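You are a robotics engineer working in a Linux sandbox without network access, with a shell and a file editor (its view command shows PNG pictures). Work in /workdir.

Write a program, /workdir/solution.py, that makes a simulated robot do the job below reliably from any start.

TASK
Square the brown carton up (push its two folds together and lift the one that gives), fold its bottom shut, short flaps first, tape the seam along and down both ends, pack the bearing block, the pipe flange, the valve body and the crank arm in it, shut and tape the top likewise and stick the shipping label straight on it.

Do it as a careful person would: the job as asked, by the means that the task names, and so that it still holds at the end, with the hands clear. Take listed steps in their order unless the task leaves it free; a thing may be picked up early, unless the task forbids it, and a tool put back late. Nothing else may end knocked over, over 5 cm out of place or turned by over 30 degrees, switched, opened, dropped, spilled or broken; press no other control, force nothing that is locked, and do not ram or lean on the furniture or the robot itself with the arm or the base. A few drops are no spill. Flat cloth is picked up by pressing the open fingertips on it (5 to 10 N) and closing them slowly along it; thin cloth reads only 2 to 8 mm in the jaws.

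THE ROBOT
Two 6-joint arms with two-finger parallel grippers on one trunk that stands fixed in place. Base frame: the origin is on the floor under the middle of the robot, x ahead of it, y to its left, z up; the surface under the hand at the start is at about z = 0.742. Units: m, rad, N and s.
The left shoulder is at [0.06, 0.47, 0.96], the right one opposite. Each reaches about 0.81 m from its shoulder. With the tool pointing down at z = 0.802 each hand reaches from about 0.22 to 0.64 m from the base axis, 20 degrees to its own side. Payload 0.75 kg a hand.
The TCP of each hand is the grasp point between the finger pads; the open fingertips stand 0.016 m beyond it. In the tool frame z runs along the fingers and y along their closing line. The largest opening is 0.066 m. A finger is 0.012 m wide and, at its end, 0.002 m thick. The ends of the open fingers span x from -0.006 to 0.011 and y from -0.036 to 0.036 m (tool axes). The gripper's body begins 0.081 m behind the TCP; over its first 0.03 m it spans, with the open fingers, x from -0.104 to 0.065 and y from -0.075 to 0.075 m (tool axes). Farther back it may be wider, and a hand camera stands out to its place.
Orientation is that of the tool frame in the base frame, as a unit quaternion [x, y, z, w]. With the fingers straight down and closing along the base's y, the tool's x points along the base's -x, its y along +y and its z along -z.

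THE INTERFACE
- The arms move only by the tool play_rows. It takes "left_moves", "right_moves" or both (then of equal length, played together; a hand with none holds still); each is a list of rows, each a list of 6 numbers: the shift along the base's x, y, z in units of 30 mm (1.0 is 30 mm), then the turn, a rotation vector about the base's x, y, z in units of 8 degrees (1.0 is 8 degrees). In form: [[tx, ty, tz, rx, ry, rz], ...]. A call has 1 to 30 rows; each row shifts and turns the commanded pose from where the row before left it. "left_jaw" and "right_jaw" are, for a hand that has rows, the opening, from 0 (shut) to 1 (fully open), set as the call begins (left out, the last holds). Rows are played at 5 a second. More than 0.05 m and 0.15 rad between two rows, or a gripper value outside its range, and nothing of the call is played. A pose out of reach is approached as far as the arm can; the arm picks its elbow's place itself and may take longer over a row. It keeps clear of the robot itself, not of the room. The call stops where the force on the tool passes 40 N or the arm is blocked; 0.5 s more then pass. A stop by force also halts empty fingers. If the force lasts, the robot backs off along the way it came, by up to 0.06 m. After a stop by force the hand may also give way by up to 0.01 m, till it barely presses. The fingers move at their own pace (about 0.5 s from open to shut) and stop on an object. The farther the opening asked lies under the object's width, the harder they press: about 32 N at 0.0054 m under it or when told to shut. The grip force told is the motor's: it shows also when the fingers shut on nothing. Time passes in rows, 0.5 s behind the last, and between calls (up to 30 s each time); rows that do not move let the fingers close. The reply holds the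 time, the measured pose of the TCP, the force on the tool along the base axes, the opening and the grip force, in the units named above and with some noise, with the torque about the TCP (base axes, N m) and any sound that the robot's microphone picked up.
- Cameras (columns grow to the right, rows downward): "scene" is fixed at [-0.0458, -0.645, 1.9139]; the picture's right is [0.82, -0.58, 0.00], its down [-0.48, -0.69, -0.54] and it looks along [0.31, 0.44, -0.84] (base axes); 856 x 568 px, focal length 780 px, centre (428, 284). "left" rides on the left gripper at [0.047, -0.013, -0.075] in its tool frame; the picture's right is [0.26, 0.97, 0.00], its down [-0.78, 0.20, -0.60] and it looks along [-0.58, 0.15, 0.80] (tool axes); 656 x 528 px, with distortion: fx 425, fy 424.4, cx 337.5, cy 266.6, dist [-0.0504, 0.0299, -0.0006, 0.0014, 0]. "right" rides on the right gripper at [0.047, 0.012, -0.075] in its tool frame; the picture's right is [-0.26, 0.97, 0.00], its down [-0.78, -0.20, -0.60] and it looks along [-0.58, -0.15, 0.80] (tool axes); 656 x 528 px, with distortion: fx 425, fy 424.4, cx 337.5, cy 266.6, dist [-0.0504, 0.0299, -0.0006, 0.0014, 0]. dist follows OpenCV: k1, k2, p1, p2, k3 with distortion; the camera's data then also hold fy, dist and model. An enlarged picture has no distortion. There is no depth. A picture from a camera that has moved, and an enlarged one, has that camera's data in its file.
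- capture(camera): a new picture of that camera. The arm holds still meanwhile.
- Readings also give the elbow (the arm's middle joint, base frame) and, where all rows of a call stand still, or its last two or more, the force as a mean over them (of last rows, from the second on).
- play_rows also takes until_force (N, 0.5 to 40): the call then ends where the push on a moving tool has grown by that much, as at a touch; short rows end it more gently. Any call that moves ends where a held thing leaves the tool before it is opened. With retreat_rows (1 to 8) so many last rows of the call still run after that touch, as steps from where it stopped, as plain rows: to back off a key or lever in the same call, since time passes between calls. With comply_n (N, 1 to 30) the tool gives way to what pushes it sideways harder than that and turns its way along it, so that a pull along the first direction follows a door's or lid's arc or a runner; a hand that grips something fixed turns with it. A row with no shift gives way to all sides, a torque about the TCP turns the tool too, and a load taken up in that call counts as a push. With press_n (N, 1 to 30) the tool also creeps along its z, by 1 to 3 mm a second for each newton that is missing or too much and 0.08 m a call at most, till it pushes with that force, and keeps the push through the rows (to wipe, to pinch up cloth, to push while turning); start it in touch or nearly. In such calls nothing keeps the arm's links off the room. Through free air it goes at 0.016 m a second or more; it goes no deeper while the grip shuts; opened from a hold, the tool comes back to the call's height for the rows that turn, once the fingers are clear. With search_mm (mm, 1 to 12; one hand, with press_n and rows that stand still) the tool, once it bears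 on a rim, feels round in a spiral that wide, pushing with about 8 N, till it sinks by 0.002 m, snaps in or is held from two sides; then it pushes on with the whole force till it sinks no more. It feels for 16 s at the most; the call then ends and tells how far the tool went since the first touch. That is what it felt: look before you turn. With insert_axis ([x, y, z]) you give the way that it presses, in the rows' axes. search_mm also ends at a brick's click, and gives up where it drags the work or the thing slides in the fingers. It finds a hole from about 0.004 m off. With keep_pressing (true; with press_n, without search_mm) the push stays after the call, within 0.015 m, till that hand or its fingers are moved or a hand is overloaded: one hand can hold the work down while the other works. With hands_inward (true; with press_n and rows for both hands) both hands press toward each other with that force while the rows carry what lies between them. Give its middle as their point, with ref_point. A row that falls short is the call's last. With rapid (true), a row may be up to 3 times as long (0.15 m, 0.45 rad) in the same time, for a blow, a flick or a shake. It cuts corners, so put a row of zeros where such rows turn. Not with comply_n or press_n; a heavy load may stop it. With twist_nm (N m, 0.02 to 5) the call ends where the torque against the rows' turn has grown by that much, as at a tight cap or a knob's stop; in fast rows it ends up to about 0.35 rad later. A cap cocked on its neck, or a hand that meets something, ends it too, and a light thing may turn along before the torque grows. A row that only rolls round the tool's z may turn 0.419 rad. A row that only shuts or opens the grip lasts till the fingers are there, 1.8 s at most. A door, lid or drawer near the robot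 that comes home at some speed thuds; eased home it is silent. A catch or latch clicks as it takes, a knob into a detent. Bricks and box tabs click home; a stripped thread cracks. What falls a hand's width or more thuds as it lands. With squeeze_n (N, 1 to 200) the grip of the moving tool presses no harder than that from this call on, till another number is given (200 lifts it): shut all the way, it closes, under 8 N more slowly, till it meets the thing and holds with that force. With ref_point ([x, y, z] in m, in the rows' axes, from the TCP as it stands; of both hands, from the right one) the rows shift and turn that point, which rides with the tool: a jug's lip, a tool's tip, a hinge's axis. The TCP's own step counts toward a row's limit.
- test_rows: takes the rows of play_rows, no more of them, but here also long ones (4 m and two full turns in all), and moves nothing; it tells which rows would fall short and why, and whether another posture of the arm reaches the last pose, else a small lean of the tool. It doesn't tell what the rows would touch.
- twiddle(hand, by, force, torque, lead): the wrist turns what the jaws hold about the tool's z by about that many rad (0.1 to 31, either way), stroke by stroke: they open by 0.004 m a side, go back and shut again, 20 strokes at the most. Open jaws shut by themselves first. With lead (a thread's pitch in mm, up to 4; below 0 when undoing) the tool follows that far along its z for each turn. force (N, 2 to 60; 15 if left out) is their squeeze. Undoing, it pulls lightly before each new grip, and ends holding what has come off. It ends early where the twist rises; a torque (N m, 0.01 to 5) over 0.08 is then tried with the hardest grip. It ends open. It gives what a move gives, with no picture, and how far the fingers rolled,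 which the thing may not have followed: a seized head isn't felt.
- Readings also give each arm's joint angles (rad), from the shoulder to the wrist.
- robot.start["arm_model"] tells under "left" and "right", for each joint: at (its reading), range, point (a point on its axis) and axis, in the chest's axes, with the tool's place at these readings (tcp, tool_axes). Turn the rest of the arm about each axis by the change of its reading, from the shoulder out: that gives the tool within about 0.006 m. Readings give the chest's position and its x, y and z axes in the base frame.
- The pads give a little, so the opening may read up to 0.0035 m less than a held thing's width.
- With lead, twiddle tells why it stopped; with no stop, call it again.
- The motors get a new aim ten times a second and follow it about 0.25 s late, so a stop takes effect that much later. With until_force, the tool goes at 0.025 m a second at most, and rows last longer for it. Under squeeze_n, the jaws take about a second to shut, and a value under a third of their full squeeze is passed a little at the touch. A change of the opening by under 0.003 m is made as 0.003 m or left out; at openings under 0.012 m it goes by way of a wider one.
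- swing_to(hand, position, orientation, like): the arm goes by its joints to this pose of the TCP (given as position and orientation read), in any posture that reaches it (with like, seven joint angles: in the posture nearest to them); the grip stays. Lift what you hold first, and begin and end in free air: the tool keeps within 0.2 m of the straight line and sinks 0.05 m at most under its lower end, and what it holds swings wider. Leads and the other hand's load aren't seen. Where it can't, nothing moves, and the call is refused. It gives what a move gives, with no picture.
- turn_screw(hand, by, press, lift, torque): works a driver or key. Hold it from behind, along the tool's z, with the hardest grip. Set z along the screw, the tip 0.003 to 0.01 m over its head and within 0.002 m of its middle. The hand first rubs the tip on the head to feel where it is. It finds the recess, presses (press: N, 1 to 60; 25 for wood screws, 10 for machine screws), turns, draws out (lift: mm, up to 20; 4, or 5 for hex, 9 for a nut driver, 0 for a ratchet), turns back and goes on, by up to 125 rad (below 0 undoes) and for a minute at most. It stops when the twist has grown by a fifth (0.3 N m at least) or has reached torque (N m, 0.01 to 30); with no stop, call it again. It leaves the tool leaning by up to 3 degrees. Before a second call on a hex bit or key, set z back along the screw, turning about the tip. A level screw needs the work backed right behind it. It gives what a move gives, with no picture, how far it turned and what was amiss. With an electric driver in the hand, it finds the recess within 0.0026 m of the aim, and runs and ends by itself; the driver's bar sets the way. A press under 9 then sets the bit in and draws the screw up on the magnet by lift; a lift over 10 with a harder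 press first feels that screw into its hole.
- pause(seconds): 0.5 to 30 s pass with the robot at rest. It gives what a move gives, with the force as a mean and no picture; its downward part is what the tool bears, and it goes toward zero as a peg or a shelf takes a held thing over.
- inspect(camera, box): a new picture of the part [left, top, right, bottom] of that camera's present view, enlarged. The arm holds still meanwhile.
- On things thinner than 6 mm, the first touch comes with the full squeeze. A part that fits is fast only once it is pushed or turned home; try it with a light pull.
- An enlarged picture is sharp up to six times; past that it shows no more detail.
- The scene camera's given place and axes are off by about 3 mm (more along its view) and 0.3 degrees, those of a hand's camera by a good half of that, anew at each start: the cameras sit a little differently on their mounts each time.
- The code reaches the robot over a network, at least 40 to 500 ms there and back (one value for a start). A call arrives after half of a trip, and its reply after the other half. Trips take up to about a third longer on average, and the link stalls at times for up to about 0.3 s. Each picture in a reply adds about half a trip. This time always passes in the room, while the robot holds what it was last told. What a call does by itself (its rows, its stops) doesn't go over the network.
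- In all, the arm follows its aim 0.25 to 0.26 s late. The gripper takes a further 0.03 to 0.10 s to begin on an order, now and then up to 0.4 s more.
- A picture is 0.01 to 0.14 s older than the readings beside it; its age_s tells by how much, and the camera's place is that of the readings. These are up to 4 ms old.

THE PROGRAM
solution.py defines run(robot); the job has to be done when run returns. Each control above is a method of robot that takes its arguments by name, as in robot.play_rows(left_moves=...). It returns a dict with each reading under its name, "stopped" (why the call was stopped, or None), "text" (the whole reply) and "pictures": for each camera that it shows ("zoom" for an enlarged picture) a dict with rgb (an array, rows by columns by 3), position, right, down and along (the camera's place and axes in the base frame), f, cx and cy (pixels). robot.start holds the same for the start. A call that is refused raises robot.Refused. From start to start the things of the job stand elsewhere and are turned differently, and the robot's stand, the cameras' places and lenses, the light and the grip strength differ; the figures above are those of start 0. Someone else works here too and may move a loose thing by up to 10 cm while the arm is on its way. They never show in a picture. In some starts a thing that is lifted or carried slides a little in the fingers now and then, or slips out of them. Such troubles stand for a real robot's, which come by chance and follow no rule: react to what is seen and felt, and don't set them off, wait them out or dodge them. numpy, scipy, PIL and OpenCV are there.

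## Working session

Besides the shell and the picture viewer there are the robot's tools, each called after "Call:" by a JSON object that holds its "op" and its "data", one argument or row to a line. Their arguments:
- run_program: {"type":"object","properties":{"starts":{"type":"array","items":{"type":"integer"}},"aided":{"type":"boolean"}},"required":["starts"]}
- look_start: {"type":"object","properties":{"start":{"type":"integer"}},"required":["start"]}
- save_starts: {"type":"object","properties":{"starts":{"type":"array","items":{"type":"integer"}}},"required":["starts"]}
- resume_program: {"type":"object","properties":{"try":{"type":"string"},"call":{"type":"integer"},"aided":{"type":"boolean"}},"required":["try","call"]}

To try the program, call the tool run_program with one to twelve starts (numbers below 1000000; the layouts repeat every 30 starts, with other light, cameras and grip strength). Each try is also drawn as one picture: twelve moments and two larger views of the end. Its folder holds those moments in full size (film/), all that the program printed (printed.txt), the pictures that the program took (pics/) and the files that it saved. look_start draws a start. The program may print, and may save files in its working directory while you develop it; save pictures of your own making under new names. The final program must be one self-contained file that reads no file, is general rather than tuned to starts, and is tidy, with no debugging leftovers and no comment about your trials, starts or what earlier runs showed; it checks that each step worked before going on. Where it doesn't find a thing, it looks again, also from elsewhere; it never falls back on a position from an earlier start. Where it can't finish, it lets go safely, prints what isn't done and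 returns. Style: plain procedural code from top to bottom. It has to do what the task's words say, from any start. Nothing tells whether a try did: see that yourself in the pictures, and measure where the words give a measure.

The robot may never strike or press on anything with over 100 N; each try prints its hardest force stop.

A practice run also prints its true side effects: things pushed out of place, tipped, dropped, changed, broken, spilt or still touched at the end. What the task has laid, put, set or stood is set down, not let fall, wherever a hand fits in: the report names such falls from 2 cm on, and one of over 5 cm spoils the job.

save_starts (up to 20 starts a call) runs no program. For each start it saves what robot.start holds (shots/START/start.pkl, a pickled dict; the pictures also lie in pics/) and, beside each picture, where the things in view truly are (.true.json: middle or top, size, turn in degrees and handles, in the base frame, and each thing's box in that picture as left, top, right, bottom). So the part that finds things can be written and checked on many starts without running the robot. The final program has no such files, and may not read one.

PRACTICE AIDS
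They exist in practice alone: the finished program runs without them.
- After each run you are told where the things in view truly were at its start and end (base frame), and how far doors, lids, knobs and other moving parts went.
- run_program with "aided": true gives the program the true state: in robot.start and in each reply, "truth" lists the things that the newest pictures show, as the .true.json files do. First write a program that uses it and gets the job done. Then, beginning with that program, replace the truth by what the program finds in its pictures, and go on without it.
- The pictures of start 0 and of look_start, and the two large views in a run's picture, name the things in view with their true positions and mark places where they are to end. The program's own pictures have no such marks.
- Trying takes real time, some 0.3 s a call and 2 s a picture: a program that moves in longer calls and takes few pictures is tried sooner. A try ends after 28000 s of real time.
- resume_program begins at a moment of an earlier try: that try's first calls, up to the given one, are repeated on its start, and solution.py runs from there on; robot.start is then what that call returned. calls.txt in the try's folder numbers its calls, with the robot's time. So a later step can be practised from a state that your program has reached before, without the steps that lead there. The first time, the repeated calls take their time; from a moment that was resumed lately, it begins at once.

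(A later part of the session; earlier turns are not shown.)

```bash
cd /workdir/src; cat survey.py carton.py things.py
```

```text
from motion import *

# ---------------------------------------------------------------- the flat carton and the calibration

FLAT_FOLD = 2 * DEG
MAT_SIZE = vec(0.304, 0.423)
GRID_X, GRID_Y = np.arange(0.10, 0.80, 0.004), np.arange(-0.55, 0.45, 0.004)


def lying(x, y, yaw):
    """The carton on its front wall; at yaw 0 its top flaps point away from the robot."""
    return pose((x, y, MAT_Z + BOARD), rz(yaw - np.pi / 2))


def best_rectangle(score, size, yaws):
    """Middle, yaw and mean score of the rectangle that covers the most of a ground map."""
    best, cell = (-np.inf,), GRID_X[1] - GRID_X[0]
    reach_ = int(np.hypot(*size) / 2 / cell) + 1
    X, Y = np.mgrid[-reach_:reach_ + 1, -reach_:reach_ + 1] * cell
    for yaw in yaws:
        inside = (np.abs(X * np.cos(yaw) + Y * np.sin(yaw)) < size[0] / 2) & (np.abs(Y * np.cos(yaw) - X * np.sin(yaw)) < size[1] / 2)
        total = cv2.filter2D(score, -1, inside.astype(np.float32) / inside.sum(), borderType=cv2.BORDER_CONSTANT)
        i, j = np.unravel_index(np.argmax(total), total.shape)
        if total[i, j] > best[0]:
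            best = (total[i, j], vec(GRID_X[i], GRID_Y[j]), yaw)
    return best[1], best[2], best[0]


def mean_map(views, name, z):
    total, count = np.zeros((len(GRID_X), len(GRID_Y)), np.float32), 0
    for view in views:
        image, seen = ground_map(view, colour(view, name), z, GRID_X, GRID_Y)
        total, count = total + (2 * image - 1) * seen, count + seen
    return (total / np.maximum(count, 1)).astype(np.float32)


def flat_model(x):
    return [("card", carton_solids(lying(*x[:3]), FLAT_FOLD, {}))]


def guess_flat(views):
    middle, yaw, score = best_rectangle(mean_map(views, "card", 0.75), (0.25, 0.37), np.arange(-60, 61, 3) * DEG)
    return vec(*(middle + WIDTH / 2 * vec(-np.sin(yaw), np.cos(yaw))), yaw), score


def viewing_pose(hand, target, distance, R):
    """The pose with these axes at which the free part of the hand's picture is centred on the target."""
    s = SIDE[hand]
    return pose(target - R @ (unit(vec(-0.42, 0.08 * s, 0.88)) * distance + vec(0.047, -0.012 * s, -0.075)), R)


def survey_poses(hand, target):
    s, poses = SIDE[hand], []
    for tilt, towards, yaw, distance in ((15, 50, -75, 0.40), (35, 20, -100, 0.36), (10, 70, -25, 0.40), (40, 85, -40, 0.33),
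                                         (25, 60, 25, 0.38), (20, 45, 70, 0.36)):
        T = viewing_pose(hand, target, distance, leaning(tilt * DEG, -s * towards * DEG, np.pi / 2 + s * yaw * DEG))
        T[0, 3], T[2, 3] = np.clip(T[0, 3], 0.22, 0.5), max(T[2, 3], 0.92)
        while reach(hand, T) > 0.57:
            T = shifted(T, 0.01 * unit((shoulder(hand) - T[:3, 3]) * vec(1, 1, 0)))
        poses.append(T)
    return poses


def survey(S):
    """Find the flat carton and calibrate the cameras and the joints on it. Returns where its front wall lies."""
    travel(S, parked("left"), parked("right"), floor=0.9, jaws={hand: JAW for hand in HANDS})
    for _ in range(3):
        S["errors"], S["errors cov"] = np.zeros(len(ERRORS_SPREAD)), np.diag(ERRORS_SPREAD ** 2)
        travel(S, **{hand: survey_poses(hand, vec(0.43, -0.04, MAT_Z))[0] for hand in HANDS}, floor=0.9)
        rest(S)
        S["scene"] = look(S, "scene")
        x, score = guess_flat([S["scene"]] + [look(S, hand) for hand in HANDS])
        note("guess", x, score)
        middle = at(lying(*x), (WIDTH / 2, 0, 0))
        travel(S, parked("left"), parked("right"), floor=0.9)
        rest(S)
        views = [look_closely(S, middle + block((-0.2, -0.27, 0), (0.2, 0.27, 0)))]
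        for hand in HANDS:
            for T in survey_poses(hand, middle):
                travel(S, **{hand: T}, floor=0.88)
                rest(S)
                views.append(look(S, hand))
            travel(S, **{hand: parked(hand)}, floor=0.88)
        x, worst = calibrate(S, views, x)
        if worst > 0.45:
            break
    else:
        raise Trouble("the flat carton can't be made out")
    S["mat"] = best_rectangle(mean_map(views, "not bench", MAT_Z), MAT_SIZE, [0.0])[0]
    for hand in HANDS:
        resume_from_here(S, hand)
        anchor(S, hand)
    return x


def calibrate(S, views, x):
    """Returns the carton's place and the share of its outline that agrees in the view that agrees least."""
    spread = S["errors cov"]
    x = fit_outlines(S, flat_model, x, (0.02, 0.02, 0.08), views, (50, 40, 30, 20, 12, 8, 5), 8, learn=True)[0]
    S["errors cov"] = spread
    x, _, counts = fit_outlines(S, flat_model, x, (0.02, 0.02, 0.08), views, (8, 5, 4, 4), learn=True)
    shares = (counts[:, 1] + 15) / (counts[:, 0] + 15)
    note("calibrated", x, np.round(shares, 2), S["errors"][6:12] / DEG, S["errors"][18:24] / DEG)
    return x, shares[1:].min()
from survey import *

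# ---------------------------------------------------------------- finding the carton in any stance

FLAP_KEYS = [(wall, end) for end in (-1, 1) for wall in WALLS]
UPPER_FLAPS = FLAP_KEYS[:4]
SHUT = np.pi / 2


def carton_state(stance, x, y, yaw, fold=np.pi / 2, flaps=None):
    return {"stance": stance, "place": vec(x, y, yaw), "fold": fold, "flaps": dict(flaps or {})}


def middle_frame(box):
    """Frame in the middle between the walls, with the axes of the carton's own."""
    x, y, yaw = box["place"]
    tip_, z = {"lying": (0.0, BOARD + WIDTH / 2 * np.sin(box["fold"])), "bottom up": (-np.pi / 2, HALF_LONG + FLAP),
               "upright": (-np.pi / 2, HALF_LONG + BOARD / 2)}[box["stance"]]
    return pose((x, y, MAT_Z + z), rz(yaw - np.pi / 2) @ rot(EX * tip_))


def front_frame(box):
    return middle_frame(box) @ pose(-WIDTH / 2 * vec(np.cos(box["fold"]), 0, np.sin(box["fold"])))


def box_solids(box):
    return carton_solids(front_frame(box), box["fold"], box["flaps"])


def surface_points(solids, count=5):
    """Points spread through a set of blocks."""
    share = np.random.default_rng(0).uniform(0.04, 0.96, (len(solids), count * count, 3))
    return (solids[:, :1] + np.einsum("kni,kij->knj", share, solids[:, [4, 2, 1]] - solids[:, :1])).reshape(-1, 3)


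def best_place(views, name, points, centre, shifts, turns):
    """The shift and turn about the centre that put the most of the points on the colour in all views, and that share."""
    best = (-1.0, None, None)
    for turn in turns:
        moved = ((points - centre) @ rz(turn).T + centre)[None] + shifts[:, None]
        total = 0.0
        for view in views:
            known = np.where(view["hidden"] > 0, np.float32(0.6), colour(view, name))
            total = total + sample(cv2.copyMakeBorder(known, 1, 1, 1, 1, cv2.BORDER_CONSTANT, value=0.5), project(view, moved) + 1).mean(1)
        total = total / len(views) - 0.05 * np.linalg.norm(shifts, axis=1) - 0.01 * abs(turn)
        best = max(best, (total.max(), shifts[np.argmax(total)], turn), key=lambda b: b[0])
    return best[1], best[2], best[0]


def shift_grid(span, step):
    line = np.arange(-round(span / step), round(span / step) + 1) * step
    return np.array([(x, y, 0.0) for x in line for y in line])


def searched(box, views):
    """The carton moved to where the views show its colour."""
    shift, turn, _ = best_place(views, "card", surface_points(box_solids(box), 3), middle_frame(box)[:3, 3], shift_grid(0.13, 0.013), np.arange(-40, 41, 8) * DEG)
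    return box | {"place": box["place"] + (*shift[:2], turn)}


def fit_carton(S, box, views, loose=(), fold_spread=0.1):
    """Fit the carton's place, the angle of its walls and of the loose flaps. Returns it and the share of its outline that agrees."""
    def state(x):
        return carton_state(box["stance"], *x[:4], box["flaps"] | dict(zip(loose, x[4:])))

    start = np.concatenate([box["place"], [box["fold"]], [box["flaps"].get(key, 0.0) for key in loose]])
    sigma = np.concatenate([vec(0.03, 0.03, 0.15, fold_spread), np.full(len(loose), 0.3)])
    x, _, counts = fit_outlines(S, lambda x: [("card", box_solids(state(x)))], start, sigma, views, (30, 20, 12, 8, 5, 4), 8)
    return state(x), counts[:, 1].sum() / max(counts[:, 0].sum(), 60)


def lookout(hand, target, swing=0.0, distance=0.40):
    """A pose on the hand's own side from which its camera sees the target."""
    bearing = np.arctan2(*(target - shoulder(hand))[1::-1]) + swing
    return viewing_pose(hand, target, distance, leaning(15 * DEG, bearing, bearing + np.pi / 2))


def find_carton(S, *guesses, hands=HANDS, loose=(), fold_spread=0.1):
    """Look at the carton with these hands and the scene camera, from other places too if need be. The first guess is the likeliest."""
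    best = (guesses[0], 0.0)
    for swing in (0.0, 25 * DEG, -20 * DEG):
        target = middle_frame(best[0] if best[1] > 0.4 else guesses[0])[:3, 3]
        attempt(S, travel, **{hand: lookout(hand, target, SIDE[hand] * swing) for hand in hands}, floor=1.03, jaws={hand: JAW for hand in hands})
        rest(S)
        views = [look(S, hand) for hand in hands] + [look_closely(S, target + block((-0.17, -0.2, -0.1), (0.17, 0.2, 0.14)))]
        for moved in (lambda guess: guess, lambda guess: searched(guess, views), lambda guess: guess | {"place": best[0]["place"]}):
            if best[1] < 0.82:
                fits = [fit_carton(S, moved(guess), views, loose, fold_spread) for guess in guesses]
                note("shares", [round(fit[1], 2) for fit in fits])
                best = max([best, fits[0]] + [(box, share - 0.02) for box, share in fits[1:]], key=lambda fit: fit[1])
        note("carton is", best[0]["stance"], best[0]["place"][:2], np.round(vec(best[0]["place"][2], best[0]["fold"], *(best[0]["flaps"][key] for key in loose)) / DEG, 1), round(best[1], 2))
        show_fit(views, [("card", box_solids(best[0]))])
        if best[1] > 0.65:
            break
    if best[1] < 0.45:
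        raise Trouble("the carton can't be made out")
    S["box"], S["views"] = best[0], views
    return best[0]


# ---------------------------------------------------------------- standing the carton on end


def roof_grip(box, along, rolled):
    """The fingers reach over the upper long flap and pinch the wall behind its crease."""
    return front_frame(box) @ wall_frames(box["fold"])["back"] @ pose((along, -HALF_LONG - 0.001, -BOARD / 2), axes(EY, -EZ if rolled else EZ))


def standing_poses(box, goal, along, rolled):
    """The hand's way from the lying carton's roof to where the carton stands with that end up."""
    first, last = roof_grip(box, along, rolled), roof_grip(goal | {"fold": box["fold"]}, along, rolled)
    pitch, yaw = -np.pi / 2 * middle_frame(box)[:3, 0], goal["place"][2] - box["place"][2]
    ahead = first[:3, 2]
    poses = [shifted(turned(first, tilt * DEG * np.cross(EZ, ahead), first[:3, 3]), up * EZ - back * ahead)
             for tilt, back, up in ((18, 0.115, 0.10), (18, 0.115, 0), (12, 0.03, 0), (0, 0, 0), (0, 0, 0.05))]
    for s in np.linspace(0, 1, 9)[1:]:
        drop = (2 * HALF_LONG + FLAP) * np.sin(s * np.pi / 2) + (WIDTH + BOARD) * np.cos(s * np.pi / 2)
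        p = first[:3, 3] + s * (last[:3, 3] - first[:3, 3])
        poses.append(pose((p[0], p[1], MAT_Z + drop + 0.05), rz(s * s * yaw) @ rot(s * pitch) @ first[:3, :3]))
    return poses + [last, shifted(last, 0.11 * EZ)]


def plan_standing(box, goal):
    """The hand that takes the carton best, its way, and how well it reaches along that."""
    ways = [(hand, standing_poses(box, goal | {"place": goal["place"] - (0, 0, back)}, along, rolled))
            for hand in HANDS for back in (0, np.pi) for along in (0, -0.05, 0.05) for rolled in (False, True)]
    hand, poses = max(ways, key=lambda way: min(0.7, ease(*way)[0]))
    return hand, poses, ease(hand, poses)[0]


def stand_on_end(S, box, goal):
    """Take the lying carton by its roof and stand it up with its near end on top."""
    hand, poses, score = plan_standing(box, goal)
    note("stand", hand, score)
    travel(S, **{hand: poses, other_hand(hand): parked(other_hand(hand))}, floor=0.96, jaws={hand: 0.05})
    go(S, hand, poses[1])
    settle(S, hand)
    go(S, hand, poses[2:4], step=0.015, turn=0.08)
    settle(S, hand, within=0.003)
    peek(S, "in")
    set_jaw(S, hand, 0.0, 5)
    note("width", width(S, hand))
    S["taken"][hand] = (poses[3], BOARD)
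    go(S, hand, poses[4], step=0.012)
    go(S, hand, poses[5:-2], step=0.02, turn=0.1)
    go(S, hand, shifted(poses[-2], 0.012 * EZ), step=0.012)
    settle(S, hand)
    feel(S, hand, -EZ, 0.024, behind=0.002)
    peek(S, "down")
    release(S, hand, 0.035)
    go(S, hand, shifted(S["aim"][hand], 0.115 * EZ), step=0.02)


# ---------------------------------------------------------------- turning the carton over between two hands

SIDE_GRIP = vec(0, 0.014, 0)


def bearing_of(v):
    return np.arctan2(v[1], v[0])


def flipping_frames(box, goal, sense):
    """Frames on the line between the hands, as the carton goes up, over and down, with the share of the turn."""
    start, end = middle_frame(box) @ pose(SIDE_GRIP), middle_frame(goal) @ pose(-SIDE_GRIP)
    corners = block((-LENGTH / 2, -HALF_LONG - BOARD, 0), (LENGTH / 2 + BOARD, HALF_LONG + FLAP, 0)) - SIDE_GRIP
    frames = []
    for s in np.linspace(0, 1, 15):
        R = rz(s * (goal["place"][2] - box["place"][2])) @ start[:3, :3] @ rz(sense * s * np.pi)
        p = start[:3, 3] + s * (end[:3, 3] - start[:3, 3])
        frames.append((pose((p[0], p[1], MAT_Z + 0.022 - (corners @ R[2]).min()), R), s))
    return [(start, 0.0)] + frames + [(pose(end[:3, 3], frames[-1][0][:3, :3]), 1.0)]


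def inward_of(hand, T):
    return -SIDE[hand] * T[:3, 2]


def side_poses(hand, frames, tilt, aside, closing, turning):
    """A hand's fingertips on its long wall all the way: two of them that turn with the carton, or both as one pivot."""
    poses = []
    for T, s in frames:
        inward = inward_of(hand, T)
        if turning:
            across = T[:3, :3] @ vec(np.cos(closing), np.sin(closing), 0)
            down = T[:3, :3] @ vec(-np.sin(closing), np.cos(closing), 0) * np.sign(np.cos(closing))
            roll = tilt * np.cos(s * np.pi) + aside
            R = axes(np.cos(roll) * inward + np.sin(roll) * down, across)
        else:
            R = leaning(np.pi / 2 - tilt, bearing_of(inward) + aside, bearing_of(inward) + aside + closing)
        poses.append(tip_pose(T[:3, 3] - inward * (WIDTH / 2 + BOARD + 0.005 * abs(R[:, 0] @ inward)), R))
    return poses


def obstacles(S, *but):
    """Blocks round the things that lie on the bench."""
    return np.concatenate([solids for name, solids in S["solids"].items() if name not in but])


def room_over_bench(S, T, opening=0.0):
    """How far the hand keeps from the bench and from the things on it."""
    solids = at(T, hand_solids(opening))
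    lowest = solids[2:, :, 2].min()
    return lowest - MAT_Z if lowest > 0.85 else min(lowest - MAT_Z, clearance(solids, obstacles(S)))


def plan_side(S, hand, frames, turning):
    def room(poses):
        worst = 1.0
        for k in (0, -1, -3, -5, 3):
            body, T, inward = at(poses[k], hand_solids(0.0)[2:].reshape(-1, 3)), frames[k][0], inward_of(hand, frames[k][0])
            off = (T[:3, 3] - body) @ inward - WIDTH / 2 - BOARD
            worst = min(worst, off.min() / 0.02, room_over_bench(S, shifted(poses[k], -0.01 * inward), JAW * turning) / 0.025)
        return worst

    def square_on(poses):
        return (0.29 - max(abs(T[:3, 0] @ inward_of(hand, F) + 0.03) for T, (F, _) in zip(poses, frames))) / 0.04

    turns = [(t, a, c) for c in (0, 180, 15, 195, -15, 165) for t, a in ((13, -2), (13, 2), (15, -2), (15, 2), (10, 0))] if turning else [
        (t, a, c) for a in (0, 20, -20, 35, -35) for t in (35, 45, 25) for c in (0, 180, 30, 210, -30, 150, 60, 240, -60, 120, 90, -90)]
    return best_of((side_poses(hand, frames, *vec(*turn) * DEG, turning) for turn in turns), square_on, lambda poses: ease(hand, poses[::2])[0] / 0.7, room)


def plan_turn_over(S, box, goal):
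    plans = []
    for sense in (1, -1):
        frames = flipping_frames(box, goal, sense)
        for turner in HANDS:
            sides = {hand: plan_side(S, hand, frames, hand == turner) for hand in HANDS}
            plans.append((min(side[1] for side in sides.values()), turner, frames, {hand: side[0] for hand, side in sides.items()}))
            note("turn over", sense, turner, [side[1] for side in sides.values()])
    return max(plans, key=lambda plan: plan[0])


def carry_between(S, frames, poses, turner=None, force=6.0):
    """Squeeze the carton between the hands and take it through the frames, as long as it stays between them."""
    def apart(k, out, up=0.0):
        return [shifted(poses[hand][k], up * EZ - out * inward_of(hand, frames[k][0])) for hand in HANDS]

    def squeeze(k, newton):
        S["push"] = {hand: newton * inward_of(hand, frames[k][0]) for hand in HANDS}

    def held():
        note("span", np.linalg.norm(tip(S, "left") - tip(S, "right")) - WIDTH - 2 * BOARD, lag(S, "left")[:3] * 1000, lag(S, "right")[:3] * 1000)
        return abs(np.linalg.norm(tip(S, "left") - tip(S, "right")) - WIDTH - 2 * BOARD) < 0.016

    travel(S, *apart(0, 0.045, 0.12), floor=0.96, jaws={hand: JAW * (hand == turner) for hand in HANDS})
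    move(S, *apart(0, 0.03, 0.01))
    move(S, *apart(0, 0.012), step=0.01)
    settle(S, *HANDS)
    move(S, *apart(0, 0.0), step=0.004)
    squeeze(0, force)
    follow(S, *([T] * 4 for T in apart(0, 0.0)))
    peek(S, "held")
    for k in range(1, len(frames)):
        if not held():
            break
        squeeze(k, force)
        move(S, *apart(k, 0.0, -0.004 * (turner is not None and k == len(frames) - 1)), step=0.008, turn=0.08)
    squeeze(k, 0.0)
    move(S, *(shifted(S["aim"][hand], -0.015 * inward_of(hand, frames[k][0]) + 0.008 * EZ) for hand in HANDS), step=0.005)
    peek(S, "down")
    move(S, *(shifted(S["aim"][hand], 0.13 * EZ - 0.04 * inward_of(hand, frames[k][0])) for hand in HANDS))


def turn_over(S, box, goal):
    _, turner, frames, poses = plan_turn_over(S, box, goal)
    carry_between(S, frames, poses, turner)


def shift_carton(S, box, goal):
    """Slide the standing carton to a better place between the two hands."""
    level = pose((0, -0.03 * (box["stance"] == "upright"), 0))
    first, last = middle_frame(box) @ level, middle_frame(goal) @ level
    frames = [(blend(first, last, s), s) for s in np.linspace(0, 1, 6)]
    sides = {hand: plan_side(S, hand, frames, False) for hand in HANDS}
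    note("shift", [side[1] for side in sides.values()])
    carry_between(S, frames, {hand: side[0] for hand, side in sides.items()})
from carton import *

# ---------------------------------------------------------------- the other things on the bench


def chain(points, z, shut=True):
    """Lines through points given in mm, at a height."""
    p = np.column_stack([points, np.full(len(points), z)]) / 1000
    return np.stack([p, np.roll(p, -1, 0)], 1)[:len(p) - (not shut)]


def arc(x, y, radius, first=0, last=360):
    angles = np.linspace(first, last, max(3, int(abs(last - first) * min(radius, 15) / 200)) + 1) * DEG
    return np.column_stack([x + radius * np.cos(angles), y + radius * np.sin(angles)])


def ring(x, y, radius, z):
    return chain(arc(x, y, radius), z, False)


def hole(x, y, radius, z):
    return chain(arc(x, y, radius, 360, 0), z, False)


def mirrored(quarter):
    half = np.vstack([quarter, quarter[::-1] * vec(-1, 1)])
    return np.vstack([half, -half])


def shape(hand, lines, blocks, colour="pale"):
    return {"hand": hand, "colour": colour, "lines": np.vstack(lines), "solids": np.array([block(b[::2], b[1::2]) for b in blocks]) / 1000}


# Each thing's frame lies on the bench under its middle. Its lines are those of its upper faces; its blocks enclose it.
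SHAPES = {
    "bearing block": shape("left", [chain([(20.5, 11.5), (37, 11.5), (37, 20.5), (-37, 20.5), (-37, 11.5), (-20.5, 11.5), *arc(0, -2, 18.5, 185, 355)], 27),
                                    hole(0, -2, 10, 27)], [(-42, 42, 11, 21, 0, 28), (-20, 20, -21, 11, 0, 27)]),
    "valve body": shape("left", [chain(mirrored(vec((24, 14), (20, 18))), 34), hole(0, 0, 9, 34)], [(-24, 24, -18, 18, 0, 34), (-36, 36, -12, 12, 5, 29)]),
    "pipe flange": shape("right", [chain(mirrored(vec((38, 8), (12, 22))), 8), hole(28, 0, 4.5, 8), hole(-28, 0, 4.5, 8), hole(0, 0, 10, 32)],
                         [(-38, 38, -12, 12, 0, 8), (-22, 22, -21, 21, 0, 8), (-13, 13, -13, 13, 8, 32)]),
    "crank arm": shape("right", [chain(arc(-30.5, 0, 14.5, 40, 320), 24, False), hole(-30.5, 0, 7, 24), hole(35, 0, 4, 16),
                                 chain([(-17, -8.5), (26, -5.5), *arc(35, 0, 10, -135, 135), (26, 5.5), (-17, 8.5)], 16, False)],
                       [(-44, -17, -14, 14, 0, 24), (-17, 45, -10, 10, 0, 17)]),
    "tape gun": shape("right", [ring(35.5, 9.2, 37, 54), chain([(-30, -7), (-153, -7), (-153, -29), (-30, -29)], 43, False)],
                      [(-154, -20, -29, -7, 0, 46), (-20, 90, -45, 63, 0, 58), (90, 154, -62, 0, 0, 54)], "red"),
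    "label": shape("left", [chain(mirrored(vec((57, 38))), 75)], [(-33, 86, -60, 60, 0, 75), (-57, -33, -38, 38, 72, 76)]),
}
PARTS = ("bearing block", "pipe flange", "valve body", "crank arm")


def thing_frame(x, y, yaw, z=TABLE_Z):
    return pose((x, y, z), rz(yaw))


def search_thing(view, name, z, xs, ys):
    """The place and turn at which a thing's lines best match the edges in a view, and how well."""
    lines, cell = SHAPES[name]["lines"], xs[1] - xs[0]
    counts = np.maximum(np.round(np.linalg.norm(lines[:, 1] - lines[:, 0], axis=1) / cell), 1).astype(int)
    points = np.vstack([a + (np.arange(n)[:, None] + 0.5) / n * (b - a) for (a, b), n in zip(lines, counts)])
    inward = np.repeat([unit(np.cross(EZ, b - a)) for a, b in lines], counts, 0)
    image, slopes = cv2.GaussianBlur(colour(view, SHAPES[name]["colour"]), (0, 0), 1.2), {}
    for level in np.unique(points[:, 2].round(4)):
        laid, seen = ground_map(view, image, z + level, xs, ys)
        slope = np.array(np.gradient(laid)) * cv2.erode(seen.astype(np.uint8), np.ones((3, 3), np.uint8))
        slopes[level] = (slope / np.hypot(np.hypot(*slope), 0.08)).astype(np.float32)
    half, best = int(np.abs(points[:, :2]).max() * 1.45 / cell) + 1, (-1.0, None)
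    for yaw in np.arange(-np.pi, np.pi, 2.2 / half * 1.45):
        cells, ways, total = np.round(points @ rz(yaw).T / cell).astype(int) + half, inward @ rz(yaw).T, 0.0
        for level, slope in slopes.items():
            own = points[:, 2].round(4) == level
            for k in (0, 1):
                kernel = np.zeros((2 * half + 1,) * 2, np.float32)
                np.add.at(kernel, (cells[own, 0], cells[own, 1]), ways[own, k] / len(points))
                total = total + cv2.filter2D(slope[k], -1, kernel, borderType=cv2.BORDER_CONSTANT)
        i, j = np.unravel_index(np.argmax(total), total.shape)
        if total[i, j] > best[0]:
            best = (total[i, j], vec(xs[i], ys[j], yaw))
    return best[1], best[0]


def fit_thing(S, views, name, place, z=TABLE_Z):
    """A thing's frame fitted from a first guess, and the share of its lines that agrees."""
    def model(x):
        return [(SHAPES[name]["colour"], at(thing_frame(*x, z), SHAPES[name]["lines"]))]

    x, _, counts = fit_outlines(S, model, place, (0.01, 0.01, 0.2), views, (9, 6, 4, 3), 4)
    show_fit(views, model(x))
    return thing_frame(*x, z), counts[:, 1].sum() / max(counts[:, 0].sum(), 25)


def overhead(hand, target, distance, swing=0.0):
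    """A pose from which the hand's camera looks down on the target, as steeply as the arm's reach allows."""
    bearing = bearing_of(target - shoulder(hand))
    poses = (viewing_pose(hand, target, distance, leaning(tilt * DEG, bearing, bearing + swing + np.pi / 2)) for tilt in range(-15, 40, 5))
    return best_of(poses, lambda T: ease(hand, [T])[0] / 0.4)[0]


def spot(S, view, name, middle, span, z=TABLE_Z):
    """The frame of a thing that this view shows within a span of the middle, or None."""
    xs, ys = (np.arange(c - span, c + span, 0.002) for c in middle[:2])
    place, score = search_thing(view, name, z, xs, ys)
    frame, share = fit_thing(S, [view], name, place, z) if score > 0.5 else (None, 0.0)
    note("spot", name, place, score, share)
    if score + share < 1.35:
        return None
    return frame @ pose(R=rz(np.pi)) if name == "label" and frame[0, 0] < 0 else frame


def remember(S, name, frame):
    S["things"][name], S["solids"][name] = frame, at(frame, SHAPES[name]["solids"])


def scan(S, names):
    """Look over the bench from one place after another till all these things are seen; returns those that weren't."""
    names = list(names)
    for x, y, swing in ((0.42, 0.37, 0), (0.30, 0.28, 25), (0.32, 0.50, 0), (0.52, 0.28, -25), (0.52, 0.52, 0), (0.42, 0.40, 70), (0.36, 0.16, 0)):
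        targets = {hand: vec(x, y * SIDE[hand], TABLE_Z) for hand in HANDS if any(SHAPES[name]["hand"] == hand for name in names)}
        if not targets:
            break
        travel(S, **{hand: overhead(hand, target, 0.42, SIDE[hand] * swing * DEG) for hand, target in targets.items()}, floor=1.0,
               jaws={hand: JAW for hand in targets})
        rest(S)
        views = {hand: look(S, hand) for hand in targets}
        for name in list(names):
            frame = spot(S, views[SHAPES[name]["hand"]], name, targets[SHAPES[name]["hand"]], 0.26)
            if frame is not None:
                remember(S, name, frame)
                names.remove(name)
    return names


def find_thing(S, name, distance):
    """Look at a thing from close by; where it isn't at its place, search the bench for it."""
    hand = SHAPES[name]["hand"]
    for _ in range(3):
        if name in S["things"]:
            middle = S["things"][name][:3, 3] + 0.02 * EZ
            travel(S, **{hand: overhead(hand, middle, distance)}, floor=0.97, jaws={hand: JAW})
            rest(S)
            frame = spot(S, look(S, hand), name, middle, 0.14)
            if frame is not None:
                remember(S, name, frame)
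                if np.linalg.norm(frame[:2, 3] - middle[:2]) < 0.04:
                    return frame
                continue
        if scan(S, [name]):
            break
    raise Trouble("the %s can't be found" % name)


def seen_below(S, name):
    """The frame of the thing under the hovering hand, or None where it has been moved away."""
    frame = S["things"][name]
    rest(S)
    seen, share = fit_thing(S, [look(S, SHAPES[name]["hand"])], name, vec(*frame[:2, 3], bearing_of(frame[:3, 0])))
    note("still there", name, share, gap(frame, seen))
    return seen if share > 0.45 and gap(frame, seen)[0] < 0.013 else None
```

Call:
{"op": "run_program", "data": {
  "starts": [81,82,64,62],
  "aided": true
}}

```text
start 81: the program ran to its end; ended at 1253 s after 829 calls; force stops 0; side effects: none; picture: runs/103_start81/film.png
truly, at the start (base frame, m): brown carton middle [0.503, 0.02, 0.744], turned -105.0 degrees; bearing block middle [0.384, 0.289, 0.754], turned -172.0 degrees; brown carton inside top [0.46, 0.032, 0.82], turned -105.0 degrees; pipe flange middle [0.362, -0.301, 0.756], turned -126.0 degrees; valve body middle [0.484, 0.417, 0.757], turned 72.0 degrees; crank arm middle [0.373, -0.415, 0.752], turned -101.0 degrees; shipping label middle [0.496, 0.261, 0.815], turned -78.0 degrees; brown carton back bottom flap middle [0.378, -0.102, 0.753], turned to 0.0 degrees (shut 90.0, open 0.0); brown carton back wall middle [0.464, -0.124, 0.753], turned to 178.0 degrees (shut 90.0, open 0.0); brown carton front bottom flap middle [0.417, 0.043, 0.744], turned to 0.0 degrees (shut 90.0, open 0.0); brown carton left bottom flap middle [0.43, 0.076, 0.75], turned to 0.0 degrees (shut 90.0, open 0.0); brown carton back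 top flap middle [0.55, -0.147, 0.753], turned to 0.0 degrees (shut 90.0, open 0.0); brown carton left wall middle [0.512, 0.054, 0.75], turned to 2.0 degrees (shut 90.0, open 0.0); brown carton front top flap middle [0.588, -0.003, 0.744], turned to 0.0 degrees (shut 90.0, open 0.0); brown carton left top flap middle [0.594, 0.032, 0.75], turned to 0.0 degrees (shut 90.0, open 0.0); label feeder middle [0.522, 0.267, 0.777], turned -78.0 degrees
truly, at the end (base frame, m): brown carton middle [0.438, 0.044, 0.794], turned -26.0 degrees; shipping label middle [0.423, 0.003, 0.847], turned -116.0 degrees; label feeder middle [0.522, 0.267, 0.777], turned -78.0 degrees; brown carton back wall middle [0.377, -0.098, 0.794], turned to 92.3 degrees (shut 90.0, open 0.0); brown carton back top flap middle [0.394, -0.063, 0.845], turned to 89.6 degrees (shut 90.0, open 0.0); red tape gun middle [0.594, -0.426, 0.769], turned -11.0 degrees; brown carton right top flap middle [0.474, -0.06, 0.841], turned to 89.9 degrees (shut 90.0, open 0.0); brown carton left top flap middle [0.342, 0.006, 0.841], turned to 89.9 degrees (shut 90.0, open 0.0); brown carton left wall middle [0.307, 0.021, 0.794], turned to 87.7 degrees (shut 90.0, open 0.0); brown carton front top flap middle [0.422, 0.009, 0.845], turned to 90.3 degrees (shut 90.0, open 0.0)
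truly, parts that move: brown carton back bottom flap turns from 90 (shut) to 0 (open) degrees: 0 at the start, -1.5 to 90.4 on the way, 90 at the end; brown carton back wall turns from 90 (shut) to 0 (open) degrees: 178 at the start, 45 to 178 on the way, 92.3 at the end; brown carton front bottom flap turns from 90 (shut) to 0 (open) degrees: 0 at the start, -2.4 to 90.4 on the way, 90 at the end; brown carton left bottom flap turns from 90 (shut) to 0 (open) degrees: 0 at the start, 0 to 146 on the way, 89.7 at the end; brown carton back top flap turns from 90 (shut) to 0 (open) degrees: 0 at the start, -81.2 to 90.3 on the way, 89.6 at the end; brown carton left wall turns from 90 (shut) to 0 (open) degrees: 2 at the start, 2 to 135 on the way, 87.7 at the end; brown carton front top flap turns from 90 (shut) to 0 (open) degrees: 0 at the start, -81.8 to 90.3 on the way, 90.3 at the end; brown carton left top flap turns from 90 (shut) to 0 (open) degrees: 0 at the start, 0 to 144.9 on the way, 89.9 at the end

start 82: the program ran to its end; ended at 1255 s after 794 calls; force stops 0; side effects: none; picture: runs/103_start82/film.png
truly, at the start (base frame, m): brown carton middle [0.415, 0.032, 0.744], turned -88.0 degrees; bearing block middle [0.253, 0.259, 0.754], turned -123.0 degrees; brown carton inside top [0.37, 0.031, 0.82], turned -88.0 degrees; pipe flange middle [0.241, -0.305, 0.756], turned -159.0 degrees; valve body middle [0.29, 0.429, 0.757], turned 100.0 degrees; crank arm middle [0.232, -0.454, 0.752], turned 74.0 degrees; shipping label middle [0.4, 0.31, 0.815], turned -90.0 degrees; brown carton back wall middle [0.419, -0.118, 0.753], turned to 178.0 degrees (shut 90.0, open 0.0); brown carton back bottom flap middle [0.33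, -0.12, 0.753], turned to 0.0 degrees (shut 90.0, open 0.0); brown carton back top flap middle [0.508, -0.115, 0.753], turned to 0.0 degrees (shut 90.0, open 0.0); red tape gun middle [0.469, -0.326, 0.769], turned 10.0 degrees; brown carton front bottom flap middle [0.326, 0.03, 0.744], turned to 0.0 degrees (shut 90.0, open 0.0); brown carton left wall middle [0.414, 0.067, 0.75], turned to 2.0 degrees (shut 90.0, open 0.0); brown carton left bottom flap middle [0.329, 0.065, 0.75], turned to 0.0 degrees (shut 90.0, open 0.0); brown carton front top flap middle [0.504, 0.035, 0.744], turned to 0.0 degrees (shut 90.0, open 0.0); brown carton left top flap middle [0.499, 0.07, 0.75], turned to 0.0 degrees (shut 90.0, open 0.0)
truly, at the end (base frame, m): brown carton middle [0.374, 0.035, 0.794], turned -25.0 degrees; shipping label middle [0.359, -0.004, 0.847], turned -116.0 degrees; label feeder middle [0.426, 0.31, 0.777], turned -90.0 degrees; red tape gun middle [0.475, -0.331, 0.769], turned -1.0 degrees; brown carton back wall middle [0.313, -0.106, 0.794], turned to 91.9 degrees (shut 90.0, open 0.0); brown carton back top flap middle [0.329, -0.071, 0.845], turned to 89.8 degrees (shut 90.0, open 0.0); brown carton right top flap middle [0.409, -0.067, 0.84], turned to 92.2 degrees (shut 90.0, open 0.0); brown carton right wall middle [0.444, -0.083, 0.794], turned to 88.1 degrees (shut 90.0, open 0.0); brown carton left top flap middle [0.277, -0.003, 0.841], turned to 90.0 degrees (shut 90.0, open 0.0); brown carton front top flap middle [0.357, 0.001, 0.845], turned to 90.3 degrees (shut 90.0, open 0.0); brown carton left wall middle [0.242, 0.012, 0.794], turned to 88.1 degrees (shut 90.0, open 0.0)
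truly, parts that move: brown carton back wall turns from 90 (shut) to 0 (open) degrees: 178 at the start, 45 to 178 on the way, 91.9 at the end; brown carton back bottom flap turns from 90 (shut) to 0 (open) degrees: 0 at the start, -1.5 to 90.4 on the way, 90 at the end; brown carton back top flap turns from 90 (shut) to 0 (open) degrees: 0 at the start, -81.7 to 90.4 on the way, 89.8 at the end; brown carton front bottom flap turns from 90 (shut) to 0 (open) degrees: 0 at the start, -3.1 to 90.3 on the way, 90 at the end; brown carton left wall turns from 90 (shut) to 0 (open) degrees: 2 at the start, 2 to 135 on the way, 88.1 at the end; brown carton left bottom flap turns from 90 (shut) to 0 (open) degrees: 0 at the start, 0 to 144.3 on the way, 89.7 at the end; brown carton front top flap turns from 90 (shut) to 0 (open) degrees: 0 at the start, -81.1 to 90.4 on the way, 90.3 at the end; brown carton left top flap turns from 90 (shut) to 0 (open) degrees: 0 at the start, 0 to 138.6 on the way, 90 at the end

start 64: the program ran to its end; ended at 794 s after 458 calls; force stops 0; side effects: none; picture: runs/103_start64/film.png
truly, at the start (base frame, m): brown carton middle [0.369, 0.056, 0.744], turned -82.0 degrees; bearing block middle [0.286, 0.263, 0.754], turned 142.0 degrees; brown carton inside top [0.325, 0.051, 0.82], turned -82.0 degrees; pipe flange middle [0.251, -0.331, 0.756], turned -84.0 degrees; valve body middle [0.288, 0.428, 0.757], turned 72.0 degrees; crank arm middle [0.245, -0.459, 0.752], turned 70.0 degrees; shipping label middle [0.469, 0.303, 0.815], turned -69.0 degrees; brown carton back bottom flap middle [0.301, -0.104, 0.753], turned to 0.0 degrees (shut 90.0, open 0.0); label feeder middle [0.493, 0.312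, 0.777], turned -69.0 degrees; brown carton back wall middle [0.389, -0.092, 0.753], turned to 178.0 degrees (shut 90.0, open 0.0); brown carton back top flap middle [0.477, -0.08, 0.753], turned to 0.0 degrees (shut 90.0, open 0.0); brown carton left wall middle [0.365, 0.091, 0.75], turned to 2.0 degrees (shut 90.0, open 0.0); brown carton left top flap middle [0.449, 0.103, 0.75], turned to 0.0 degrees (shut 90.0, open 0.0); brown carton front bottom flap middle [0.281, 0.045, 0.744], turned to 0.0 degrees (shut 90.0, open 0.0); brown carton left bottom flap middle [0.28, 0.08, 0.75], turned to 0.0 degrees (shut 90.0, open 0.0); brown carton front top flap middle [0.457, 0.068, 0.744], turned to 0.0 degrees (shut 90.0, open 0.0)
truly, at the end (base frame, m): brown carton middle [0.39, 0.009, 0.868], turned 154.0 degrees; bearing block middle [0.286, 0.263, 0.754], turned 142.0 degrees; brown carton inside top [0.357, -0.06, 0.913], turned 154.0 degrees; valve body middle [0.288, 0.428, 0.757], turned 72.0 degrees; crank arm middle [0.245, -0.459, 0.752], turned 70.0 degrees; shipping label middle [0.469, 0.303, 0.815], turned -69.0 degrees; brown carton right bottom flap middle [0.287, -0.029, 0.915], turned to 90.0 degrees (shut 90.0, open 0.0); brown carton back bottom flap middle [0.335, -0.093, 0.919], turned to 90.3 degrees (shut 90.0, open 0.0); brown carton front bottom flap middle [0.373, -0.026, 0.919], turned to 90.3 degrees (shut 90.0, open 0.0); brown carton right wall middle [0.253, -0.011, 0.868], turned to 87.6 degrees (shut 90.0, open 0.0); brown carton back wall middle [0.318, -0.127, 0.868], turned to 92.4 degrees (shut 90.0, open 0.0); brown carton left bottom flap middle [0.421, -0.09, 0.915], turned to 90.1 degrees (shut 90.0, open 0.0); brown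 carton right top flap middle [0.253, -0.011, 0.784], turned to 0.0 degrees (shut 90.0, open 0.0); brown carton left wall middle [0.455, -0.108, 0.868], turned to 87.6 degrees (shut 90.0, open 0.0); brown carton back top flap middle [0.319, -0.126, 0.78], turned to 1.8 degrees (shut 90.0, open 0.0); brown carton front top flap middle [0.39, 0.009, 0.78], turned to -0.9 degrees (shut 90.0, open 0.0)
truly, parts that move: brown carton back bottom flap turns from 90 (shut) to 0 (open) degrees: 0 at the start, -3.6 to 90.3 on the way, 90.3 at the end; brown carton back wall turns from 90 (shut) to 0 (open) degrees: 178 at the start, 45 to 178 on the way, 92.4 at the end; brown carton back top flap turns from 90 (shut) to 0 (open) degrees: 0 at the start, -1.1 to 5.6 on the way, 1.8 at the end; brown carton left wall turns from 90 (shut) to 0 (open) degrees: 2 at the start, 2 to 135 on the way, 87.6 at the end; brown carton left top flap turns from 90 (shut) to 0 (open) degrees: 0 at the start, 0 to 0 on the way, -0 at the end; brown carton front bottom flap turns from 90 (shut) to 0 (open) degrees: 0 at the start, -3.5 to 90.3 on the way, 90.3 at the end; brown carton left bottom flap turns from 90 (shut) to 0 (open) degrees: 0 at the start, 0 to 147.4 on the way, 90.1 at the end; brown carton front top flap turns from 90 (shut) to 0 (open) degrees: 0 at the start, -2.5 to 1.6 on the way, -0.9 at the end
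FAILED tape1 Trouble("the long flaps don't shut")

start 62: the program ran to its end; ended at 1285 s after 816 calls; force stops 0; side effects: none; picture: runs/103_start62/film.png
truly, at the start (base frame, m): brown carton middle [0.43, 0.025, 0.744], turned -90.0 degrees; bearing block middle [0.435, 0.369, 0.754], turned -28.0 degrees; brown carton inside top [0.385, 0.025, 0.82], turned -90.0 degrees; pipe flange middle [0.273, -0.281, 0.757], turned -61.0 degrees; valve body middle [0.286, 0.367, 0.757], turned -24.0 degrees; crank arm middle [0.311, -0.532, 0.752], turned -16.0 degrees; shipping label middle [0.45, 0.26, 0.815], turned -90.0 degrees; label feeder middle [0.476, 0.26, 0.777], turned -90.0 degrees; brown carton back bottom flap middle [0.341, -0.125, 0.753], turned to 0.0 degrees (shut 90.0, open 0.0); brown carton back wall middle [0.43, -0.125, 0.753], turned to 178.0 degrees (shut 90.0, open 0.0); brown carton front bottom flap middle [0.341, 0.025, 0.744], turned to 0.0 degrees (shut 90.0, open 0.0); brown carton left bottom flap middle [0.345, 0.06, 0.75], turned to 0.0 degrees (shut 90.0, open 0.0); brown carton back top flap middle [0.519, -0.125, 0.753], turned to 0.0 degrees (shut 90.0, open 0.0); brown carton left wall middle [0.43, 0.06, 0.75], turned to 2.0 degrees (shut 90.0, open 0.0); brown carton left top flap middle [0.515, 0.06, 0.75], turned to 0.0 degrees (shut 90.0, open 0.0); brown carton front top flap middle [0.519, 0.025, 0.744], turned to 0.0 degrees (shut 90.0, open 0.0)
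truly, at the end (base frame, m): brown carton middle [0.393, 0.041, 0.794], turned -28.0 degrees; shipping label middle [0.373, 0.006, 0.847], turned -118.0 degrees; label feeder middle [0.476, 0.26, 0.777], turned -90.0 degrees; red tape gun middle [0.509, -0.38, 0.769], turned 29.0 degrees; brown carton back wall middle [0.323, -0.095, 0.794], turned to 90.8 degrees (shut 90.0, open 0.0); brown carton back top flap middle [0.341, -0.062, 0.845], turned to 89.8 degrees (shut 90.0, open 0.0); brown carton left top flap middle [0.293, 0.008, 0.841], turned to 90.0 degrees (shut 90.0, open 0.0); brown carton right wall middle [0.457, -0.079, 0.794], turned to 89.2 degrees (shut 90.0, open 0.0); brown carton left wall middle [0.259, 0.025, 0.794], turned to 89.2 degrees (shut 90.0, open 0.0); brown carton front top flap middle [0.375, 0.008, 0.845], turned to 90.3 degrees (shut 90.0, open 0.0)
truly, parts that move: brown carton back bottom flap turns from 90 (shut) to 0 (open) degrees: 0 at the start, 0 to 90.4 on the way, 90 at the end; brown carton back wall turns from 90 (shut) to 0 (open) degrees: 178 at the start, 45 to 178 on the way, 90.8 at the end; brown carton front bottom flap turns from 90 (shut) to 0 (open) degrees: 0 at the start, 0 to 90.3 on the way, 90 at the end; brown carton left bottom flap turns from 90 (shut) to 0 (open) degrees: 0 at the start, 0 to 144.6 on the way, 89.7 at the end; brown carton back top flap turns from 90 (shut) to 0 (open) degrees: 0 at the start, -79.9 to 90.3 on the way, 89.8 at the end; brown carton left wall turns from 90 (shut) to 0 (open) degrees: 2 at the start, 2 to 135 on the way, 89.2 at the end; brown carton left top flap turns from 90 (shut) to 0 (open) degrees: 0 at the start, 0 to 138.6 on the way, 90 at the end;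 brown carton front top flap turns from 90 (shut) to 0 (open) degrees: 0 at the start, -83.7 to 90.3 on the way, 90.3 at the end
```

```bash
cd /workdir; cat tools/lg.sh; N=200 W=200 tools/lg.sh 103_start64 short1 "^r " | cut -c1-190 | grep -v "^bear" | head -90
```

```text
#!/bin/bash
# usage: lg.sh run [from-tag] [exclude regex] : the log without the chatty lines
d=/workdir/runs/$1; [ -z "$1" ] && d=$(ls -d /workdir/runs/* | tail -1); echo $d
if [ -n "$2" ]; then sed -n "/== saved $2 /,\$p" $d/log.txt; else cat $d/log.txt; fi | grep -v "^glide\|^bear\|^spot\|^r \|^sweep\|^cpu\|^lower\|^span${3:+\\|$3}" | cut -c1-${W:-230} | tail -${N:-150}
/workdir/runs/103_start64
== saved short1 call 153 t 309.6
long plan 1.0617 [-45.0, 180.0, 10.8018, -44.3791, 17.0787] [0.0406, 0.0012]
above [0.387, 0.008, 0.868] 152.0 90 lbf=88 lw=90 rbf=89
start [0.387, 0.008, 0.868] 152.0 90 lbf=88 rbf=89
right down [0.389, 0.011, 0.868] 154.0 90 kbf=90 ktf=5 lbf=90 lw=88 rbf=90
held [-1.1268, -0.492, -1.2388, 1.2882, 10.6648, 0.6539]
held [0.389, 0.009, 0.868] 154.0 90 fbf=90 kbf=90 ktf=6 lbf=90 rbf=90
shares [0.58, 0.55, 0.55, 0.44]
shares [0.58, 0.55, 0.49, 0.43]
shares [0.58, 0.55, 0.56, 0.43]
carton is bottom up [0.3559, -0.0559] [64.2, 91.8, 85.8, 94.7] 0.58
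shares [0.64, 0.59, 0.54, 0.48]
shares [0.64, 0.59, 0.53, 0.48]
shares [0.64, 0.59, 0.54, 0.48]
carton is bottom up [0.3524, -0.0551] [64.0, 88.5, 83.5, 84.6] 0.64
shares [0.58, 0.57, 0.6, 0.44]
shares [0.58, 0.57, 0.47, 0.45]
shares [0.58, 0.57, 0.61, 0.44]
carton is bottom up [0.3524, -0.0551] [64.0, 88.5, 83.5, 84.6] 0.64
long [0.389, 0.009, 0.868] 154.0 90 fbf=90 kbf=90 ktf=6 lbf=90 rbf=90
still there tape gun 0.6412 [0.0016, 0.0174]
raise 0.427
stood [0.389, 0.009, 0.868] 154.0 90 fbf=90 kbf=90 ktf=6 lbf=90 rbf=90
grip [-0.6042, 0.4152, 3.2996] [0.2662, -11.0543, -0.123] 50.0545 [[-10.9, 389, 169], [-11.1, 389, 172], [-10.4, 370, 152]]
grip [-0.513, 0.1614, 0.9938] [0.28, -0.6102, -0.211] 50.6654 [[-0.4, 403, 190], [-0.6, 407, 196], [-0.3, 404, 191]]
far [0.388, 0.009, 0.868] 154.0 90 fbf=90 kbf=90 ktf=6 lbf=90 rbf=90
grip [-2.484, 0.287, -0.2868] [0.0376, 0.3899, -0.6235] 50.2747 [[0.2, 386, 197], [0.1, 386, 195], [0.4, 387, 201]]
middle [0.388, 0.009, 0.868] 154.0 90 fbf=90 kbf=90 ktf=5 lbf=90 rbf=90
left off [0.389, 0.011, 0.868] 154.0 90 fbf=90 kbf=90 lbf=90 lw=88 rbf=90
left on [0.388, 0.009, 0.868] 154.0 90 fbf=90 kbf=90 lbf=90 lw=88 rbf=90
edge [0.388, 0.009, 0.868] 154.0 90 fbf=90 kbf=90 lbf=90 lw=88 rbf=90
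grip [0.4038, -0.1409, 0.1414] [-0.4659, 0.3159, 0.6563] 49.9619 [[-5.3, 422, 143], [-9.8, 443, 139], [0.3, 390, 137]]
grip [-0.0089, -0.0113, 0.0403] [-0.6254, -0.0821, 0.7162] 50.045 [[-4.9, 425, 117], [-8.8, 431, 113], [-0.1, 379, 124]]
grip [0.4446, -0.1202, 0.006] [-0.3415, 0.1434, 0.4925] 49.9006 [[-5.1, 424, 124], [-8.0, 429, 121], [0.1, 360, 115]]
grip [-0.0755, -0.3366, 0.1062] [-0.4751, -0.6788, 0.5738] 50.5764 [[-4.5, 413, 138], [-7.5, 426, 136], [-0.7, 371, 130]]
near [0.389, 0.009, 0.868] 154.0 90 fbf=90 kbf=90 lbf=90 lw=88 rbf=90
grip [0.2252, -0.0925, 0.1172] [-0.3659, 0.2039, 0.485] 50.3685 [[0.2, 367, 142], [-2.9, 411, 123], [0.8, 379, 138]]
off [0.39, 0.011, 0.868] 154.0 90 fbf=90 kbf=90 lbf=90 lw=88 rbf=90
whole True
grip [-0.5938, -0.3286, -0.1249] [0.7942, 0.1567, -0.8331] 50.2195 [[0.3, 366, 247], [0.2, 370, 258], [0.4, 377, 261]]
lay 0.3955
nose [0.39, 0.011, 0.868] 154.0 90 fbf=90 kbf=90 lbf=90 lw=88 rbf=90
laid [-0.2685, 1.0278, 0.3088, 0.4913, 2.5103, 4.3921]
laid [0.39, 0.011, 0.868] 154.0 90 fbf=90 kbf=90 lbf=90 lw=88 rbf=90
shares [0.65, 0.62, 0.57]
shares [0.65, 0.58, 0.54]
shares [0.65, 0.59, 0.55]
carton is bottom up [0.3577, -0.0536] [64.4, 91.7, 85.4, 79.4] 0.65
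shares [0.67, 0.64, 0.48]
shares [0.67, 0.6, 0.48]
shares [0.67, 0.64, 0.48]
carton is bottom up [0.3539, -0.0529] [64.2, 88.3, 80.7, 81.8] 0.67
taped [0.39, 0.011, 0.868] 154.0 90 fbf=90 kbf=90 lbf=90 lw=88 rbf=90
end view -1 1.1384 [27.371, 97.6783, 256.9376] 0.25 [1.1498, 1.6654, 1.5]
end view 1 1.325 [25.0, 0.0, 45.0] 0.25 [1.4438, 1.5148, 1.5]
tape [0.49, 0.5, 0.38, 0.69, 0.69, 0.69, 0.68, 0.69, 0.69, 0.7, 0.71, 0.73, 0.74, 0.68, 0.81, 0.88, 0.92, 0.0]
long plan 0.9547 [-45.0, 0.0, 19.3397, -36.0382, 192.5635] [0.0409, 0.0065]
shares [0.63, 0.55, 0.55, 0.52]
shares [0.68, 0.65, 0.65, 0.39]
shares [0.63, 0.55, 0.56, 0.51]
carton is bottom up [0.3538, -0.057] [64.3, 88.7, 75.9, 83.6] 0.68
long [0.389, 0.009, 0.868] 154.0 90 fbf=90 kbf=90 ktf=3 lbf=90 rbf=90
shares [0.44, 0.54, 0.6, 0.47, 0.51, 0.65]
shares [0.44, 0.5, 0.61, 0.47, 0.52, 0.65]
shares [0.45, 0.53, 0.6, 0.47, 0.52, 0.65]
carton is bottom up [0.3572, -0.0551] [64.4, 91.2, 85.7, 81.4] 0.63
shares [0.37, 0.49, 0.64, 0.43, 0.41, 0.66]
shares [0.35, 0.49, 0.62, 0.48, 0.41, 0.66]
shares [0.37, 0.49, 0.64, 0.48, 0.41, 0.66]
carton is bottom up [0.3539, -0.0546] [64.2, 88.4, 81.5, 82.1] 0.64
shares [0.43, 0.57, 0.6, 0.48, 0.53, 0.58]
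shares [0.44, 0.57, 0.59, 0.46, 0.54, 0.58]
shares [0.43, 0.57, 0.62, 0.48, 0.54, 0.59]
carton is bottom up [0.3539, -0.0546] [64.2, 88.4, 81.5, 82.1] 0.64
long plan 0.9727 [-45.0, 0.0, 18.7727, -35.9105, 192.6714] [0.0408, 0.0051]
shares [0.64, 0.55, 0.5, 0.54]
shares [0.65, 0.62, 0.39, 0.38]
shares [0.64, 0.55, 0.5, 0.55]
carton is bottom up [0.3532, -0.057] [64.2, 88.3, 93.2, 82.8] 0.65
shares [0.68, 0.6, 0.55, 0.51]
shares [0.68, 0.6, 0.55, 0.52]
shares [0.68, 0.6, 0.55, 0.52]
carton is bottom up [0.3527, -0.0559] [64.3, 88.4, 78.9, 82.3] 0.68
long [0.389, 0.009, 0.868] 154.0 90 fbf=90 kbf=90 ktf=3 lbf=90 rbf=90
shares [0.44, 0.53, 0.6, 0.46, 0.5, 0.66]
shares [0.44, 0.5, 0.6, 0.46, 0.51, 0.66]
shares [0.44, 0.53, 0.6, 0.46, 0.51, 0.66]
carton is bottom up [0.3571, -0.0554] [64.4, 91.3, 79.1, 78.4] 0.64
shares [0.37, 0.47, 0.64, 0.49, 0.42, 0.67]
```

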